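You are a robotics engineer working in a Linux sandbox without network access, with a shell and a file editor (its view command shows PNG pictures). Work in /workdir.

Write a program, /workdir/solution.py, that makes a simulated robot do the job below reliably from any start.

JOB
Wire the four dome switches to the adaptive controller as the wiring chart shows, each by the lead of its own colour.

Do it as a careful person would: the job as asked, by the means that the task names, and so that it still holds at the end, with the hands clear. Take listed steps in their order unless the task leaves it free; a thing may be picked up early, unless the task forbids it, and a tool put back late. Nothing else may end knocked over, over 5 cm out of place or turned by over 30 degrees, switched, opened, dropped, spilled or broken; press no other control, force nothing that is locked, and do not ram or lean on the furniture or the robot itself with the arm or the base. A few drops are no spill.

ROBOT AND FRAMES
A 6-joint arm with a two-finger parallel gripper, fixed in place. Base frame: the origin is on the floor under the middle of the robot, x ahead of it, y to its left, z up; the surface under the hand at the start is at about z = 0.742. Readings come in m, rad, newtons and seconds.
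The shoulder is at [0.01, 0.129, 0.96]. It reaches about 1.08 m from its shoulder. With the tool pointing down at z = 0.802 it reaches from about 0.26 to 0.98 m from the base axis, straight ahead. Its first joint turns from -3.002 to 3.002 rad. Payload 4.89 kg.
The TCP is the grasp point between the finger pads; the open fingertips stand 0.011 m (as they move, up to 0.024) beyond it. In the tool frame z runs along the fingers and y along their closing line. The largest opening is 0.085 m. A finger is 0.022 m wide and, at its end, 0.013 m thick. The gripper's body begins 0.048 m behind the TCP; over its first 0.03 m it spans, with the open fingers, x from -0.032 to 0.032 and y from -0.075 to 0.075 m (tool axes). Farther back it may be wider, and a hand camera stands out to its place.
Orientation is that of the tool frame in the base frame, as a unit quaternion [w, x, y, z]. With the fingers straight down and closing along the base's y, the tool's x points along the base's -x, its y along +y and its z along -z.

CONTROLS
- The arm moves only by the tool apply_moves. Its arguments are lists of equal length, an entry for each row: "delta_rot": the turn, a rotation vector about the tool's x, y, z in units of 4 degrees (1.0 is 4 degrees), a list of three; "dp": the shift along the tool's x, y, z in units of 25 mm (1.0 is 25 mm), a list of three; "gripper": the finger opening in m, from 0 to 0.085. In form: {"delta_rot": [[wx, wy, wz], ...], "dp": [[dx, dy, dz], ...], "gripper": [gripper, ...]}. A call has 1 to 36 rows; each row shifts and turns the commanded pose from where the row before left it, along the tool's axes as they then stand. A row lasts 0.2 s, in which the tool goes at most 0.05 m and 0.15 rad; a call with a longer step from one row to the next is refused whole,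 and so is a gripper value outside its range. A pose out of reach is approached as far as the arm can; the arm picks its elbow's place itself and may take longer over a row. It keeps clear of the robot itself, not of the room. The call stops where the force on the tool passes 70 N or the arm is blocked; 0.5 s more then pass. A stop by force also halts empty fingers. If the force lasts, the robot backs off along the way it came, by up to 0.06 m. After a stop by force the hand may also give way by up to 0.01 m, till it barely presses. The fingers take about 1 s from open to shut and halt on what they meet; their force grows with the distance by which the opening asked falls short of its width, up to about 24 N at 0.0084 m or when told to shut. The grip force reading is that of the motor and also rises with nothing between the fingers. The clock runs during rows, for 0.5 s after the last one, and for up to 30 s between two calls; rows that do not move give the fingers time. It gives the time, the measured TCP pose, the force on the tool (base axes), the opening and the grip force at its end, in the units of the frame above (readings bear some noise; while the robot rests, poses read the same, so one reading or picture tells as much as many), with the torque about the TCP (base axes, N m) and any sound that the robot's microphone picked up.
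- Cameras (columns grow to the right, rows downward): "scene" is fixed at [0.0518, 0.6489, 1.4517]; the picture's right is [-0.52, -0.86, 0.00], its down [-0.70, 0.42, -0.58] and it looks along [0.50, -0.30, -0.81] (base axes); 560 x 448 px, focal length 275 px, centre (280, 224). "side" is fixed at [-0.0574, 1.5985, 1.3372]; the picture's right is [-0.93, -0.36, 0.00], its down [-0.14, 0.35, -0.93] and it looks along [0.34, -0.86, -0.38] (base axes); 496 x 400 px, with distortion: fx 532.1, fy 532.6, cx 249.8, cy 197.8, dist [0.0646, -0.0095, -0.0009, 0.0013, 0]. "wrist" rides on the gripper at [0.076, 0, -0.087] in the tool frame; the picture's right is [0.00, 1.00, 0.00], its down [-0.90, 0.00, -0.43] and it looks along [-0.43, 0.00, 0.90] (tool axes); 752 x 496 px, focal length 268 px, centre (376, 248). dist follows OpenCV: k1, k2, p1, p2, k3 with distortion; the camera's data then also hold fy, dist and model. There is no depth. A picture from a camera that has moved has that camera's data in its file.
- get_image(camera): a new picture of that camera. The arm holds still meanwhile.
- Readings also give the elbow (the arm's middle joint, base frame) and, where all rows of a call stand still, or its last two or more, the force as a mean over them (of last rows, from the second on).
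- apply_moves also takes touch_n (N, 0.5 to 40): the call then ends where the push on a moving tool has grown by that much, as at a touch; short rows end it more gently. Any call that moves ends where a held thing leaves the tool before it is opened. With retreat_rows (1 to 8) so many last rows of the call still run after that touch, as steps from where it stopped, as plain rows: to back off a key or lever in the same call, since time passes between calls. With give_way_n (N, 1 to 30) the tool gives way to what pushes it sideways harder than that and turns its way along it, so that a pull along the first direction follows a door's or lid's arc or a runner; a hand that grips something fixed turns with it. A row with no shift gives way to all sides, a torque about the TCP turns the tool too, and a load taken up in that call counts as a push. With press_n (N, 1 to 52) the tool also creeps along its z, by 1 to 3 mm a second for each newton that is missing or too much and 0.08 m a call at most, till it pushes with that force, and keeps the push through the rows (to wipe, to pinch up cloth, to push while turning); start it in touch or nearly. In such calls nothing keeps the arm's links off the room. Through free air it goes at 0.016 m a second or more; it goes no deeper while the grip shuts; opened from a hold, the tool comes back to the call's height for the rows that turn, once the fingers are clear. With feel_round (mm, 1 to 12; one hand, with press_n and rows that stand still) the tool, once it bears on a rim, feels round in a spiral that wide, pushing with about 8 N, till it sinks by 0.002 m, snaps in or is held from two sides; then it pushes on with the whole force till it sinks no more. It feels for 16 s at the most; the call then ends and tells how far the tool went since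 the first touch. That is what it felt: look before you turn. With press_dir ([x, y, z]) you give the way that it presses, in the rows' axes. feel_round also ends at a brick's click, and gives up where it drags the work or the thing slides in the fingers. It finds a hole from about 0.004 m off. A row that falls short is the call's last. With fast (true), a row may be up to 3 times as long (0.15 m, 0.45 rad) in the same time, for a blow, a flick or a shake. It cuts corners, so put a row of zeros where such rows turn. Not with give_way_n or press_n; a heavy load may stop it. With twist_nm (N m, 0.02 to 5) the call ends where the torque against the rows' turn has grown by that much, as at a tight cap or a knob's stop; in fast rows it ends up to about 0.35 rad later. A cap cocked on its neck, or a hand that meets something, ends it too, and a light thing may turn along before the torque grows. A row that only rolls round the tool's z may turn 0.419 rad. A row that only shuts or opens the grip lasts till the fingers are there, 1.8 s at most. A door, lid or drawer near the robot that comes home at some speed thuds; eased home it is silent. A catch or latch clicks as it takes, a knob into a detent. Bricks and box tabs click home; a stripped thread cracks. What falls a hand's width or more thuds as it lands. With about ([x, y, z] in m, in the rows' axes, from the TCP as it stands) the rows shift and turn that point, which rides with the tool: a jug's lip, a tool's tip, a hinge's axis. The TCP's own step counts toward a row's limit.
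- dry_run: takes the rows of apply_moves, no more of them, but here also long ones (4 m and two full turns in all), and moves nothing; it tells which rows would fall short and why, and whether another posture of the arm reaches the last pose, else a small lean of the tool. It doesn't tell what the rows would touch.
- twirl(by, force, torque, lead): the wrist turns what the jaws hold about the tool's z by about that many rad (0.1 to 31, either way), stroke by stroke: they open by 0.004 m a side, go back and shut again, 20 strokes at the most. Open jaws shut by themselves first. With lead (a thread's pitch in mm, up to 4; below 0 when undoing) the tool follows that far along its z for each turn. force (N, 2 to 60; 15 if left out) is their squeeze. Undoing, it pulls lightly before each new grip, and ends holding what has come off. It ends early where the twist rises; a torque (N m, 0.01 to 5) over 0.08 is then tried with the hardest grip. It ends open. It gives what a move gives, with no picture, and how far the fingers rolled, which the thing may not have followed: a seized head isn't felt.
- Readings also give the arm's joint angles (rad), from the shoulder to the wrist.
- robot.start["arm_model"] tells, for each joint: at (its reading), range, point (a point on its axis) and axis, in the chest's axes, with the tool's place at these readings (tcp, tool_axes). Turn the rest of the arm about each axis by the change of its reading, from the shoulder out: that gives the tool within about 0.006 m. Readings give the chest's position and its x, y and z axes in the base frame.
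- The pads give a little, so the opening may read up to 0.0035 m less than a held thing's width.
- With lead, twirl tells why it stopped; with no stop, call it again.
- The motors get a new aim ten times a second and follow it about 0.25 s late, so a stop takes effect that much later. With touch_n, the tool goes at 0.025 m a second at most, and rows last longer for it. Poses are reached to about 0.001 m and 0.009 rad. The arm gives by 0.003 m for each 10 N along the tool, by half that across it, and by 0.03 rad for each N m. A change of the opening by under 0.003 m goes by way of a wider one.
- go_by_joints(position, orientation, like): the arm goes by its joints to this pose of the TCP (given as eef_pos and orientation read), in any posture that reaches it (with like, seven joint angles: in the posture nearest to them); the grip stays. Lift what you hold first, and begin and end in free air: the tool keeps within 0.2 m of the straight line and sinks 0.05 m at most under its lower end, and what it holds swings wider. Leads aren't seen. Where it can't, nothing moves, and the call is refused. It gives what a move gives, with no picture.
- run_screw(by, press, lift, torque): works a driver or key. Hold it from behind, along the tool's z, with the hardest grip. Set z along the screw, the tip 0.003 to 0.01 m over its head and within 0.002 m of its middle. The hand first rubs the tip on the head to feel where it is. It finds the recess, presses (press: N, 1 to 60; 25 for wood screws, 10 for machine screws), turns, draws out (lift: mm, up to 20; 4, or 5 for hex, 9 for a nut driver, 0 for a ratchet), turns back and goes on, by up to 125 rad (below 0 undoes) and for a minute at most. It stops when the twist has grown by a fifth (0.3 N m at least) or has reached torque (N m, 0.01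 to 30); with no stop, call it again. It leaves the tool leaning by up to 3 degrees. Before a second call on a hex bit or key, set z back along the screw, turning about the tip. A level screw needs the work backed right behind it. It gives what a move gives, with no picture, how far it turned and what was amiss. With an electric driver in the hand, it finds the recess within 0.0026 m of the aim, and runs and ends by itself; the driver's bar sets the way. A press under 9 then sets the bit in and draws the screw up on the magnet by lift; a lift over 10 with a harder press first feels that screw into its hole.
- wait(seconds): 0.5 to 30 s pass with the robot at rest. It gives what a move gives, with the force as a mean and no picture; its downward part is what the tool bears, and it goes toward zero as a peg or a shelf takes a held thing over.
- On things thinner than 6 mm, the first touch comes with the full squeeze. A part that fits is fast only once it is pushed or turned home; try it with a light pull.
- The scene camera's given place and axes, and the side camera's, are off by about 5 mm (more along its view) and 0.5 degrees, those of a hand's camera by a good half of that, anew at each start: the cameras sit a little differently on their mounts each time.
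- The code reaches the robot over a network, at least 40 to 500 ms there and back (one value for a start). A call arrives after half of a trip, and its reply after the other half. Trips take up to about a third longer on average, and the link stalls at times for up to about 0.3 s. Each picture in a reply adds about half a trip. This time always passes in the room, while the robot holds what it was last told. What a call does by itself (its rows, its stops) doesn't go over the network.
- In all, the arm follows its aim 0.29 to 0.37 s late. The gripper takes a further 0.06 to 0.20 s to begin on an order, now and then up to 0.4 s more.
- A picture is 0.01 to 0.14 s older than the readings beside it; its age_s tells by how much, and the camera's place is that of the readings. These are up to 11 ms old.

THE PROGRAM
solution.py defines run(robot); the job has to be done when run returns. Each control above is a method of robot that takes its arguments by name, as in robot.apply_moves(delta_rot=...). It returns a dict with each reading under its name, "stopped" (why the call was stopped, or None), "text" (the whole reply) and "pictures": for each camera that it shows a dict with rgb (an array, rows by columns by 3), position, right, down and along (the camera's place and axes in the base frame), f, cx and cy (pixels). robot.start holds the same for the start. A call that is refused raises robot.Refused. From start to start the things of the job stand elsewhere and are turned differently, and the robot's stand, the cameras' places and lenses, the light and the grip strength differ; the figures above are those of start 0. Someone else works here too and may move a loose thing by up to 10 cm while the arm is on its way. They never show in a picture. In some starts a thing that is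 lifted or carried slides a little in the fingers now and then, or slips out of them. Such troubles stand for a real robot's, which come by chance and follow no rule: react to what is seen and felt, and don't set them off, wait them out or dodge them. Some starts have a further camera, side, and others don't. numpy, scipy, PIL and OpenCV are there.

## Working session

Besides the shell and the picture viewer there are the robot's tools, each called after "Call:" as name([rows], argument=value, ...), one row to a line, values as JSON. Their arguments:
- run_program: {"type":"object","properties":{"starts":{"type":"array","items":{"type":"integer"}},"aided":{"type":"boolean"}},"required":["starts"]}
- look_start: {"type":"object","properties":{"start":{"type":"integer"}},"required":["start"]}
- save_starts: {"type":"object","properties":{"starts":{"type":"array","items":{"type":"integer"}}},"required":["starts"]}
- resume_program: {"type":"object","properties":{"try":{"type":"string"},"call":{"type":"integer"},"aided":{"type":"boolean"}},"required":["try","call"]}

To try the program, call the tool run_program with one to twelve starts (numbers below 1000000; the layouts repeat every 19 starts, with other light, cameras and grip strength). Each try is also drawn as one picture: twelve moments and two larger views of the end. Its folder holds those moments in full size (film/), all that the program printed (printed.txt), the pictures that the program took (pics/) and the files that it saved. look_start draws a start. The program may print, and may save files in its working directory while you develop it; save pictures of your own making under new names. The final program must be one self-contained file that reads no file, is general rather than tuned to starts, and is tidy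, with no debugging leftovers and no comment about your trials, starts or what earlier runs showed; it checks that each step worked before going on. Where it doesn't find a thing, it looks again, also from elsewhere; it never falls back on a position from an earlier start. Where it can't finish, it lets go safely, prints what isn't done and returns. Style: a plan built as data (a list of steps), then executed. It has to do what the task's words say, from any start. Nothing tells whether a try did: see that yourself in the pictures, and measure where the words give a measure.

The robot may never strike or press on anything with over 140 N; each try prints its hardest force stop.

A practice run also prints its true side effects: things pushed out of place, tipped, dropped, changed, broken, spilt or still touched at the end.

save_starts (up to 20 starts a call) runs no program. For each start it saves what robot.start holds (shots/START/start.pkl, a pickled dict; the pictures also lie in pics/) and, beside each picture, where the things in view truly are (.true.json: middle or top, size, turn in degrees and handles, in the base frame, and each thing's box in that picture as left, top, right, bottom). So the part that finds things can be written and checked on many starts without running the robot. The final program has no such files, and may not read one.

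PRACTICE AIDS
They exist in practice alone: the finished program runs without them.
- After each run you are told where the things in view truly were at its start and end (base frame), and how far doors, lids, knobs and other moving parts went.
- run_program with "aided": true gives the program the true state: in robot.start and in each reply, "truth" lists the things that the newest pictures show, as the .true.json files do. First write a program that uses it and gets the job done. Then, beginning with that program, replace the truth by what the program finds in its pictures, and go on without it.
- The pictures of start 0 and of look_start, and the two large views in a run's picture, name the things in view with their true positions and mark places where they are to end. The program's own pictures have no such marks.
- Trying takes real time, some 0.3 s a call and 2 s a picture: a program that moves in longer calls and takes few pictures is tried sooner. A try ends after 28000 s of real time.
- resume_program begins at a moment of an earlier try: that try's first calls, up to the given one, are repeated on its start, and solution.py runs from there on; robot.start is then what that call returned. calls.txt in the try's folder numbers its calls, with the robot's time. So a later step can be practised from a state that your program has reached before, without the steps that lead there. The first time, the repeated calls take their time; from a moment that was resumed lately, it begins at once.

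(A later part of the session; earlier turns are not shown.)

```bash
cd /workdir && md5sum solution.py && wc -l solution.py && ls runs | tail -15 && grep -n -i -E "open\(|pickle|\.json|truth|start [0-9]|trial|debug" solution.py | head
```

```text
78759ebbe984ad34b90f88cacb47af75  solution.py
1309 solution.py
021_start5005
021_start6006
021_start7007
021_start8008
021_start9009
022_start20007
022_start20027
022_start20047
022_start20067
022_start20087
022_start20107
022_start20127
022_start20147
022_start20167
022_start20187
```

Call:
run_program(starts=[20207,20227,20247,20267,20287,20307,20327,20347,20367])

```text
start 20207: the program ran to its end; ended at 623 s after 272 calls; force stops 0; side effects: none; picture: runs/023_start20207/film.png
truly, at the start (base frame, m): green lead middle [0.317, 0.641, 0.744]; green plug middle [0.303, 0.834, 0.748], turned -82.0 degrees; green plug middle [0.33, 0.447, 0.748], turned -89.0 degrees; red lead middle [0.466, 0.504, 0.744]; red plug middle [0.456, 0.697, 0.748], turned -98.0 degrees; red plug middle [0.474, 0.31, 0.748], turned -83.0 degrees; blue lead middle [0.393, 0.65, 0.744]; blue plug middle [0.404, 0.844, 0.748], turned -105.0 degrees; blue plug middle [0.381, 0.457, 0.748], turned -79.0 degrees; yellow lead middle [0.436, 0.661, 0.744]; yellow plug middle [0.46, 0.856, 0.748], turned -145.0 degrees; yellow plug middle [0.425, 0.469, 0.748], turned -46.0 degrees; encoder roller middle [0.556, 0.196, 0.76], turned -90.0 degrees; brass idler roller middle [0.55, 0.145, 0.76], turned -90.0 degrees; encoder roller middle [0.556, 0.247, 0.76], turned -90.0 degrees; red ball middle [0.586, 0.077, 0.775], turned 90.0 degrees
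truly, at the end (base frame, m): green lead middle [0.421, 0.492, 0.757]; green plug middle [0.513, 0.383, 0.774], turned 114.0 degrees; green plug middle [0.513, 0.575, 0.774], turned -77.0 degrees; red lead middle [0.426, 0.622, 0.754]; red plug middle [0.513, 0.515, 0.774], turned -67.0 degrees; red plug middle [0.513, 0.697, 0.774], turned 136.0 degrees; blue lead middle [0.416, 0.544, 0.755]; blue plug middle [0.513, 0.453, 0.774], turned 113.0 degrees; blue plug middle [0.513, 0.605, 0.774], turned -57.0 degrees; yellow lead middle [0.412, 0.689, 0.756]; yellow plug middle [0.513, 0.635, 0.774], turned -146.0 degrees; yellow plug middle [0.513, 0.767, 0.774], turned -180.0 degrees; encoder roller middle [0.556, 0.247, 0.76], turned -90.0 degrees; encoder roller middle [0.556, 0.196, 0.76], turned -90.0 degrees; blue screwdriver middle [0.385, 0.24, 0.757], turned 0.0 degrees; brass idler roller middle [0.55, 0.145, 0.76], turned -90.0 degrees
all four switches are wired as the chart shows

start 20227: the program ran to its end; ended at 642 s after 290 calls; force stops 0; side effects: none; picture: runs/023_start20227/film.png
truly, at the start (base frame, m): green lead middle [0.249, 0.541, 0.744]; green plug middle [0.264, 0.733, 0.748], turned -89.0 degrees; green plug middle [0.239, 0.348, 0.748], turned -108.0 degrees; red lead middle [0.273, 0.628, 0.745]; red plug middle [0.308, 0.819, 0.748], turned -163.0 degrees; red plug middle [0.236, 0.438, 0.748], turned -99.0 degrees; blue lead middle [0.416, 0.66, 0.744]; blue plug middle [0.391, 0.852, 0.748], turned -96.0 degrees; blue plug middle [0.441, 0.468, 0.748], turned -70.0 degrees; yellow lead middle [0.414, 0.503, 0.745]; yellow plug middle [0.423, 0.696, 0.748], turned -88.0 degrees; yellow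 plug middle [0.419, 0.308, 0.748], turned 92.0 degrees
truly, at the end (base frame, m): green lead middle [0.371, 0.492, 0.758]; green plug middle [0.463, 0.383, 0.774], turned -84.0 degrees; green plug middle [0.463, 0.575, 0.774], turned 110.0 degrees; red lead middle [0.369, 0.614, 0.757]; red plug middle [0.463, 0.697, 0.774], turned 77.0 degrees; red plug middle [0.463, 0.515, 0.774], turned 179.0 degrees; blue lead middle [0.37, 0.546, 0.755]; blue plug middle [0.463, 0.605, 0.774], turned -167.0 degrees; blue plug middle [0.463, 0.453, 0.774], turned -7.0 degrees; yellow lead middle [0.361, 0.711, 0.755]; yellow plug middle [0.463, 0.635, 0.774], turned -74.0 degrees; yellow plug middle [0.463, 0.767, 0.774], turned 92.0 degrees; encoder roller middle [0.506, 0.247, 0.76], turned -90.0 degrees; encoder roller middle [0.506, 0.196, 0.76], turned -90.0 degrees; blue screwdriver middle [0.335, 0.24, 0.757], turned 0.0 degrees; brass idler roller middle [0.5, 0.145, 0.76], turned -90.0 degrees
all four switches are wired as the chart shows

start 20247: the program ran to its end; ended at 595 s after 271 calls; force stops 0; side effects: none; picture: runs/023_start20247/film.png
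truly, at the start (base frame, m): green lead middle [0.325, 0.708, 0.744]; green plug middle [0.339, 0.901, 0.748], turned -90.0 degrees; green plug middle [0.311, 0.514, 0.748], turned -97.0 degrees; red lead middle [0.391, 0.7, 0.744]; red plug middle [0.405, 0.894, 0.748], turned -104.0 degrees; red plug middle [0.377, 0.507, 0.748], turned -89.0 degrees; blue lead middle [0.467, 0.55, 0.745]; blue plug middle [0.473, 0.738, 0.748], turned -99.0 degrees; blue plug middle [0.474, 0.359, 0.748], turned -94.0 degrees; yellow lead middle [0.468, 0.63, 0.746]; yellow plug middle [0.45, 0.82, 0.748], turned -134.0 degrees; yellow plug middle [0.481, 0.44, 0.75], turned -21.0 degrees; encoder roller middle [0.556, 0.297, 0.76], turned -90.0 degrees; blue screwdriver middle [0.385, 0.29, 0.757], turned 0.0 degrees; encoder roller middle [0.556, 0.246, 0.76], turned -90.0 degrees; brass idler roller middle [0.55, 0.195, 0.76], turned -90.0 degrees
truly, at the end (base frame, m): green lead middle [0.421, 0.543, 0.758]; green plug middle [0.513, 0.433, 0.774], turned -91.0 degrees; green plug middle [0.513, 0.625, 0.774], turned -19.0 degrees; red lead middle [0.42, 0.667, 0.756]; red plug middle [0.513, 0.747, 0.774], turned -142.0 degrees; red plug middle [0.513, 0.565, 0.774], turned 112.0 degrees; blue lead middle [0.414, 0.59, 0.754]; blue plug middle [0.513, 0.503, 0.774], turned -22.0 degrees; blue plug middle [0.513, 0.655, 0.774], turned 98.0 degrees; yellow lead middle [0.416, 0.755, 0.754]; yellow plug middle [0.513, 0.817, 0.774], turned 91.0 degrees; yellow plug middle [0.513, 0.685, 0.774], turned 150.0 degrees; encoder roller middle [0.556, 0.297, 0.76], turned -90.0 degrees; encoder roller middle [0.556, 0.246, 0.76], turned -90.0 degrees; blue screwdriver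 middle [0.385, 0.29, 0.757], turned 0.0 degrees; brass idler roller middle [0.55, 0.195, 0.76], turned -90.0 degrees
all four switches are wired as the chart shows

start 20267: the program ran to its end; ended at 647 s after 292 calls; force stops 0; side effects: none; picture: runs/023_start20267/film.png
truly, at the start (base frame, m): green lead middle [0.258, 0.703, 0.744]; green plug middle [0.267, 0.897, 0.748], turned -88.0 degrees; green plug middle [0.249, 0.509, 0.748], turned -95.0 degrees; red lead middle [0.287, 0.583, 0.744]; red plug middle [0.316, 0.774, 0.748], turned -106.0 degrees; red plug middle [0.258, 0.391, 0.748], turned -94.0 degrees; blue lead middle [0.335, 0.723, 0.744]; blue plug middle [0.31, 0.917, 0.748], turned -93.0 degrees; blue plug middle [0.344, 0.53, 0.748], turned -81.0 degrees; yellow lead middle [0.394, 0.705, 0.744]; yellow plug middle [0.41, 0.898, 0.748], turned -119.0 degrees; yellow plug middle [0.378, 0.511, 0.748], turned -71.0 degrees; blue screwdriver middle [0.335, 0.29, 0.757], turned 0.0 degrees; encoder roller middle [0.506, 0.297, 0.76], turned -90.0 degrees; encoder roller middle [0.506, 0.246, 0.76], turned -90.0 degrees; trackball housing middle [0.345, 0.17, 0.762], turned -90.0 degrees
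truly, at the end (base frame, m): green lead middle [0.37, 0.542, 0.76]; green plug middle [0.463, 0.433, 0.774], turned -173.0 degrees; green plug middle [0.463, 0.625, 0.774], turned -18.0 degrees; red lead middle [0.366, 0.659, 0.755]; red plug middle [0.463, 0.565, 0.774], turned -127.0 degrees; red plug middle [0.463, 0.747, 0.774], turned 71.0 degrees; blue lead middle [0.364, 0.589, 0.755]; blue plug middle [0.463, 0.503, 0.774], turned -40.0 degrees; blue plug middle [0.463, 0.655, 0.774], turned 77.0 degrees; yellow lead middle [0.379, 0.758, 0.754]; yellow plug middle [0.463, 0.685, 0.774], turned 120.0 degrees; yellow plug middle [0.463, 0.817, 0.774], turned -93.0 degrees; encoder roller middle [0.506, 0.297, 0.76], turned -90.0 degrees; encoder roller middle [0.506, 0.246, 0.76], turned -90.0 degrees; blue screwdriver middle [0.335, 0.29, 0.757], turned 0.0 degrees; brass idler roller middle [0.5, 0.195, 0.76], turned -90.0 degrees
all four switches are wired as the chart shows

start 20287: the program ran to its end; ended at 678 s after 304 calls; force stops 0; side effects: none; picture: runs/023_start20287/film.png
truly, at the start (base frame, m): green lead middle [0.447, 0.678, 0.744]; green plug middle [0.506, 0.863, 0.748], turned -109.0 degrees; green plug middle [0.388, 0.493, 0.748], turned -124.0 degrees; red lead middle [0.442, 0.605, 0.745]; red plug middle [0.452, 0.794, 0.748], turned -53.0 degrees; red plug middle [0.44, 0.413, 0.748], turned -72.0 degrees; blue lead middle [0.582, 0.568, 0.744]; blue plug middle [0.586, 0.762, 0.748], turned -103.0 degrees; blue plug middle [0.578, 0.374, 0.748], turned -77.0 degrees; yellow lead middle [0.543, 0.493, 0.744]; yellow plug middle [0.556, 0.686, 0.748], turned -118.0 degrees; yellow plug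 middle [0.528, 0.3, 0.748], turned -71.0 degrees; blue screwdriver middle [0.485, 0.24, 0.757], turned 0.0 degrees
truly, at the end (base frame, m): green lead middle [0.521, 0.494, 0.758]; green plug middle [0.613, 0.383, 0.774], turned 171.0 degrees; green plug middle [0.613, 0.575, 0.774], turned 20.0 degrees; red lead middle [0.518, 0.617, 0.756]; red plug middle [0.613, 0.515, 0.774], turned 94.0 degrees; red plug middle [0.613, 0.697, 0.774], turned 64.0 degrees; blue lead middle [0.519, 0.536, 0.753]; blue plug middle [0.613, 0.605, 0.774], turned 75.0 degrees; blue plug middle [0.613, 0.453, 0.774], turned 102.0 degrees; yellow lead middle [0.515, 0.712, 0.755]; yellow plug middle [0.613, 0.767, 0.774], turned 90.0 degrees; yellow plug middle [0.613, 0.635, 0.774], turned -77.0 degrees; encoder roller middle [0.656, 0.248, 0.76], turned -90.0 degrees; encoder roller middle [0.656, 0.197, 0.76], turned -90.0 degrees; blue screwdriver middle [0.485, 0.24, 0.757], turned 0.0 degrees; brass idler roller middle [0.65, 0.146, 0.76], turned -90.0 degrees
all four switches are wired as the chart shows

start 20307: the program ran to its end; ended at 618 s after 289 calls; force stops 0; side effects: none; picture: runs/023_start20307/film.png
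truly, at the start (base frame, m): green lead middle [0.242, 0.603, 0.744]; green plug middle [0.245, 0.797, 0.748], turned -86.0 degrees; green plug middle [0.239, 0.409, 0.748], turned -93.0 degrees; red lead middle [0.285, 0.447, 0.744]; red plug middle [0.29, 0.64, 0.748], turned -102.0 degrees; red plug middle [0.28, 0.253, 0.748], turned -87.0 degrees; blue lead middle [0.401, 0.632, 0.745]; blue plug middle [0.37, 0.819, 0.748], turned -110.0 degrees; blue plug middle [0.424, 0.445, 0.748], turned -86.0 degrees; yellow lead middle [0.425, 0.478, 0.745]; yellow plug middle [0.425, 0.665, 0.748], turned -99.0 degrees; yellow plug middle [0.437, 0.287, 0.748], turned -92.0 degrees; blue screwdriver middle [0.335, 0.19, 0.757], turned 0.0 degrees
truly, at the end (base frame, m): green lead middle [0.371, 0.444, 0.758]; green plug middle [0.463, 0.333, 0.774], turned -7.0 degrees; green plug middle [0.463, 0.525, 0.774], turned -70.0 degrees; red lead middle [0.367, 0.565, 0.757]; red plug middle [0.463, 0.465, 0.774], turned 51.0 degrees; red plug middle [0.463, 0.647, 0.774], turned 86.0 degrees; blue lead middle [0.368, 0.495, 0.764]; blue plug middle [0.463, 0.403, 0.774], turned 90.0 degrees; blue plug middle [0.463, 0.555, 0.774], turned -90.0 degrees; yellow lead middle [0.394, 0.63, 0.753]; yellow plug middle [0.463, 0.585, 0.774], turned 126.0 degrees; yellow plug middle [0.463, 0.717, 0.774], turned 105.0 degrees; encoder roller middle [0.506, 0.198, 0.76], turned -90.0 degrees; encoder roller middle [0.506, 0.147, 0.76], turned -90.0 degrees; blue screwdriver middle [0.335, 0.19, 0.757], turned 0.0 degrees; brass idler roller middle [0.5, 0.096, 0.76], turned -90.0 degrees
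all four switches are wired as the chart shows

start 20327: the program ran to its end; ended at 624 s after 293 calls; force stops 0; side effects: none; picture: runs/023_start20327/film.png
truly, at the start (base frame, m): green lead middle [0.337, 0.594, 0.744]; green plug middle [0.333, 0.788, 0.748], turned -84.0 degrees; green plug middle [0.341, 0.4, 0.748], turned -91.0 degrees; red lead middle [0.361, 0.679, 0.744]; red plug middle [0.346, 0.873, 0.748], turned -96.0 degrees; red plug middle [0.376, 0.486, 0.748], turned -81.0 degrees; blue lead middle [0.443, 0.595, 0.744]; blue plug middle [0.436, 0.789, 0.748], turned -100.0 degrees; blue plug middle [0.449, 0.401, 0.748], turned -74.0 degrees; yellow lead middle [0.5, 0.606, 0.744]; yellow plug middle [0.498, 0.8, 0.748], turned -113.0 degrees; yellow plug middle [0.502, 0.412, 0.748], turned -66.0 degrees; blue screwdriver middle [0.435, 0.29, 0.757], turned 0.0 degrees; encoder roller middle [0.606, 0.297, 0.76], turned -90.0 degrees; encoder roller middle [0.606, 0.246, 0.76], turned -90.0 degrees; trackball housing middle [0.445, 0.17, 0.762], turned -90.0 degrees
truly, at the end (base frame, m): green lead middle [0.47, 0.543, 0.759]; green plug middle [0.563, 0.433, 0.774], turned -178.0 degrees; green plug middle [0.563, 0.625, 0.774], turned -52.0 degrees; red lead middle [0.468, 0.668, 0.756]; red plug middle [0.563, 0.565, 0.774], turned -11.0 degrees; red plug middle [0.563, 0.747, 0.774], turned -97.0 degrees; blue lead middle [0.466, 0.594, 0.755]; blue plug middle [0.563, 0.503, 0.774], turned -68.0 degrees; blue plug middle [0.563, 0.655, 0.774], turned -77.0 degrees; yellow lead middle [0.466, 0.756, 0.755]; yellow plug middle [0.563, 0.817, 0.774], turned 90.0 degrees; yellow plug middle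 [0.563, 0.685, 0.774], turned 118.0 degrees; encoder roller middle [0.606, 0.297, 0.76], turned -90.0 degrees; encoder roller middle [0.606, 0.246, 0.76], turned -90.0 degrees; blue screwdriver middle [0.435, 0.29, 0.757], turned 0.0 degrees; brass idler roller middle [0.6, 0.195, 0.76], turned -90.0 degrees
all four switches are wired as the chart shows

start 20347: the program ran to its end; ended at 675 s after 267 calls; force stops 0; side effects: none; picture: runs/023_start20347/film.png
truly, at the start (base frame, m): green lead middle [0.367, 0.673, 0.745]; green plug middle [0.403, 0.864, 0.748], turned -123.0 degrees; green plug middle [0.332, 0.482, 0.748], turned -99.0 degrees; red lead middle [0.381, 0.505, 0.744]; red plug middle [0.343, 0.695, 0.748], turned -83.0 degrees; red plug middle [0.417, 0.316, 0.748], turned -78.0 degrees; blue lead middle [0.474, 0.645, 0.744]; blue plug middle [0.454, 0.838, 0.748], turned -100.0 degrees; blue plug middle [0.491, 0.452, 0.748], turned -75.0 degrees; yellow lead middle [0.405, 0.536, 0.745]; yellow plug middle [0.439, 0.727, 0.748], turned -158.0 degrees; yellow plug middle [0.362, 0.348, 0.748], turned -128.0 degrees
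truly, at the end (base frame, m): green lead middle [0.418, 0.475, 0.76]; green plug middle [0.513, 0.383, 0.774], turned 62.0 degrees; green plug middle [0.513, 0.575, 0.774], turned -124.0 degrees; red lead middle [0.418, 0.617, 0.756]; red plug middle [0.513, 0.515, 0.774], turned -150.0 degrees; red plug middle [0.513, 0.697, 0.774], turned 45.0 degrees; blue lead middle [0.417, 0.54, 0.754]; blue plug middle [0.513, 0.605, 0.774], turned -143.0 degrees; blue plug middle [0.513, 0.453, 0.774], turned -101.0 degrees; yellow lead middle [0.416, 0.708, 0.754]; yellow plug middle [0.513, 0.767, 0.774], turned 50.0 degrees; yellow plug middle [0.513, 0.635, 0.774], turned 101.0 degrees; encoder roller middle [0.556, 0.247, 0.76], turned -90.0 degrees; encoder roller middle [0.556, 0.196, 0.76], turned -90.0 degrees; blue screwdriver middle [0.385, 0.24, 0.757], turned 0.0 degrees; brass idler roller middle [0.55, 0.145, 0.76], turned -90.0 degrees
all four switches are wired as the chart shows

start 20367: the program ran to its end; ended at 692 s after 268 calls; force stops 0; side effects: none; picture: runs/023_start20367/film.png
truly, at the start (base frame, m): green lead middle [0.253, 0.577, 0.744]; green plug middle [0.234, 0.77, 0.748], turned -80.0 degrees; green plug middle [0.273, 0.384, 0.748], turned -87.0 degrees; red lead middle [0.321, 0.492, 0.744]; red plug middle [0.302, 0.685, 0.748], turned -95.0 degrees; red plug middle [0.34, 0.299, 0.748], turned -80.0 degrees; blue lead middle [0.376, 0.497, 0.744]; blue plug middle [0.337, 0.686, 0.748], turned -85.0 degrees; blue plug middle [0.419, 0.307, 0.748], turned -58.0 degrees; yellow lead middle [0.407, 0.577, 0.745]; yellow plug middle [0.433, 0.767, 0.748], turned -153.0 degrees; yellow plug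 middle [0.371, 0.388, 0.748], turned -90.0 degrees
truly, at the end (base frame, m): green lead middle [0.371, 0.493, 0.759]; green plug middle [0.463, 0.383, 0.774], turned -155.0 degrees; green plug middle [0.463, 0.575, 0.774], turned -27.0 degrees; red lead middle [0.368, 0.616, 0.756]; red plug middle [0.463, 0.515, 0.774], turned -162.0 degrees; red plug middle [0.463, 0.697, 0.774], turned 57.0 degrees; blue lead middle [0.366, 0.545, 0.755]; blue plug middle [0.463, 0.453, 0.774], turned 151.0 degrees; blue plug middle [0.463, 0.605, 0.774], turned 97.0 degrees; yellow lead middle [0.362, 0.712, 0.754]; yellow plug middle [0.463, 0.635, 0.774], turned -114.0 degrees; yellow plug middle [0.463, 0.767, 0.774], turned 80.0 degrees; encoder roller middle [0.506, 0.247, 0.76], turned -90.0 degrees; encoder roller middle [0.506, 0.196, 0.76], turned -90.0 degrees; blue screwdriver middle [0.335, 0.24, 0.757], turned 0.0 degrees; brass idler roller middle [0.5, 0.145, 0.76], turned -90.0 degrees
all four switches are wired as the chart shows
```

```bash
cd /workdir && for d in runs/022_* runs/023_*; do echo "== $d: $(tr '\n' '|' < $d/printed.txt)"; done; echo; ls runs/023_start20367 | head; echo; head -5 runs/023_start20367/calls.txt | cut -c1-300; echo; for d in runs/022_* runs/023_*; do echo "$d: $(grep -c -i -E 'thud|left the|slip|fell|blocked' $d/calls.txt)"; done; grep -n "print(" solution.py
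```

```text
== runs/022_start20007: blue lead: the plug slipped from the fingers|all four switches are wired as the chart shows|
== runs/022_start20027: all four switches are wired as the chart shows|
== runs/022_start20047: all four switches are wired as the chart shows|
== runs/022_start20067: all four switches are wired as the chart shows|
== runs/022_start20087: all four switches are wired as the chart shows|
== runs/022_start20107: all four switches are wired as the chart shows|
== runs/022_start20127: all four switches are wired as the chart shows|
== runs/022_start20147: all four switches are wired as the chart shows|
== runs/022_start20167: blue lead: the blue plug did not go into its jack|all four switches are wired as the chart shows|
== runs/022_start20187: red lead: the red plug did not go into its jack|all four switches are wired as the chart shows|
== runs/023_start20207: all four switches are wired as the chart shows|
== runs/023_start20227: all four switches are wired as the chart shows|
== runs/023_start20247: all four switches are wired as the chart shows|
== runs/023_start20267: all four switches are wired as the chart shows|
== runs/023_start20287: all four switches are wired as the chart shows|
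== runs/023_start20307: all four switches are wired as the chart shows|
== runs/023_start20327: all four switches are wired as the chart shows|
== runs/023_start20347: all four switches are wired as the chart shows|
== runs/023_start20367: all four switches are wired as the chart shows|

calls.txt
film
film.png
pics
printed.txt
solution.py

1 3.6 s apply_moves
2 4.0 s get_image
3 6.8 s apply_moves
4 7.3 s get_image
5 10.4 s apply_moves

runs/022_start20007: 0
runs/022_start20027: 0
runs/022_start20047: 0
runs/022_start20067: 0
runs/022_start20087: 0
runs/022_start20107: 0
runs/022_start20127: 0
runs/022_start20147: 0
runs/022_start20167: 0
runs/022_start20187: 0
runs/023_start20207: 0
runs/023_start20227: 0
runs/023_start20247: 0
runs/023_start20267: 0
runs/023_start20287: 0
runs/023_start20307: 0
runs/023_start20327: 0
runs/023_start20347: 0
runs/023_start20367: 0
1237:                print(f"{colour} lead: {trouble}")
1289:            print(f"could not {step.name}: {trouble}")
1309:    print("not done: " + "; ".join(undone) if undone else "all four switches are wired as the chart shows")
```

View /workdir/runs/023_start20367/film.png

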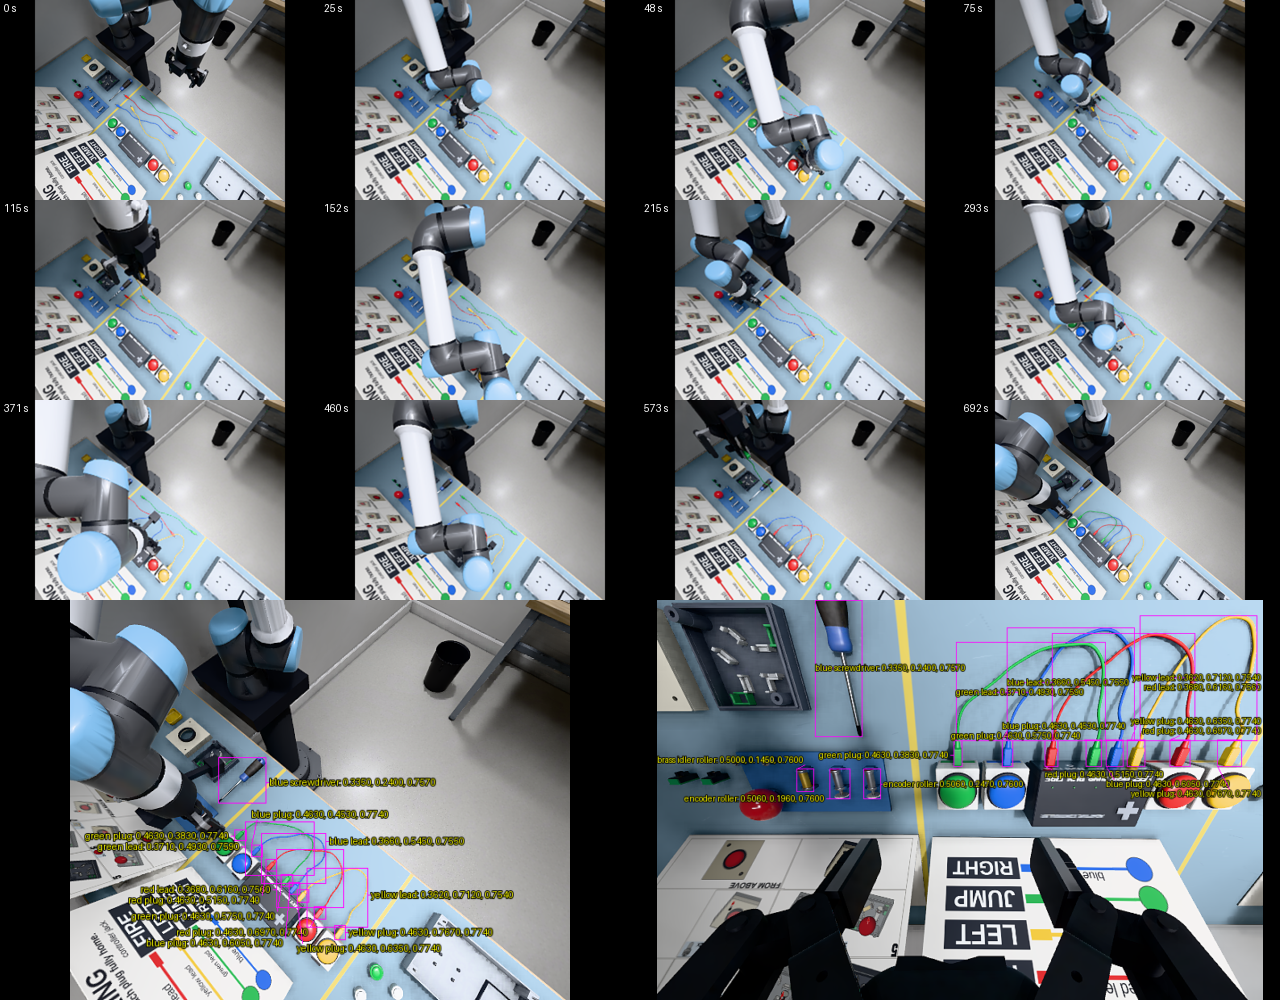

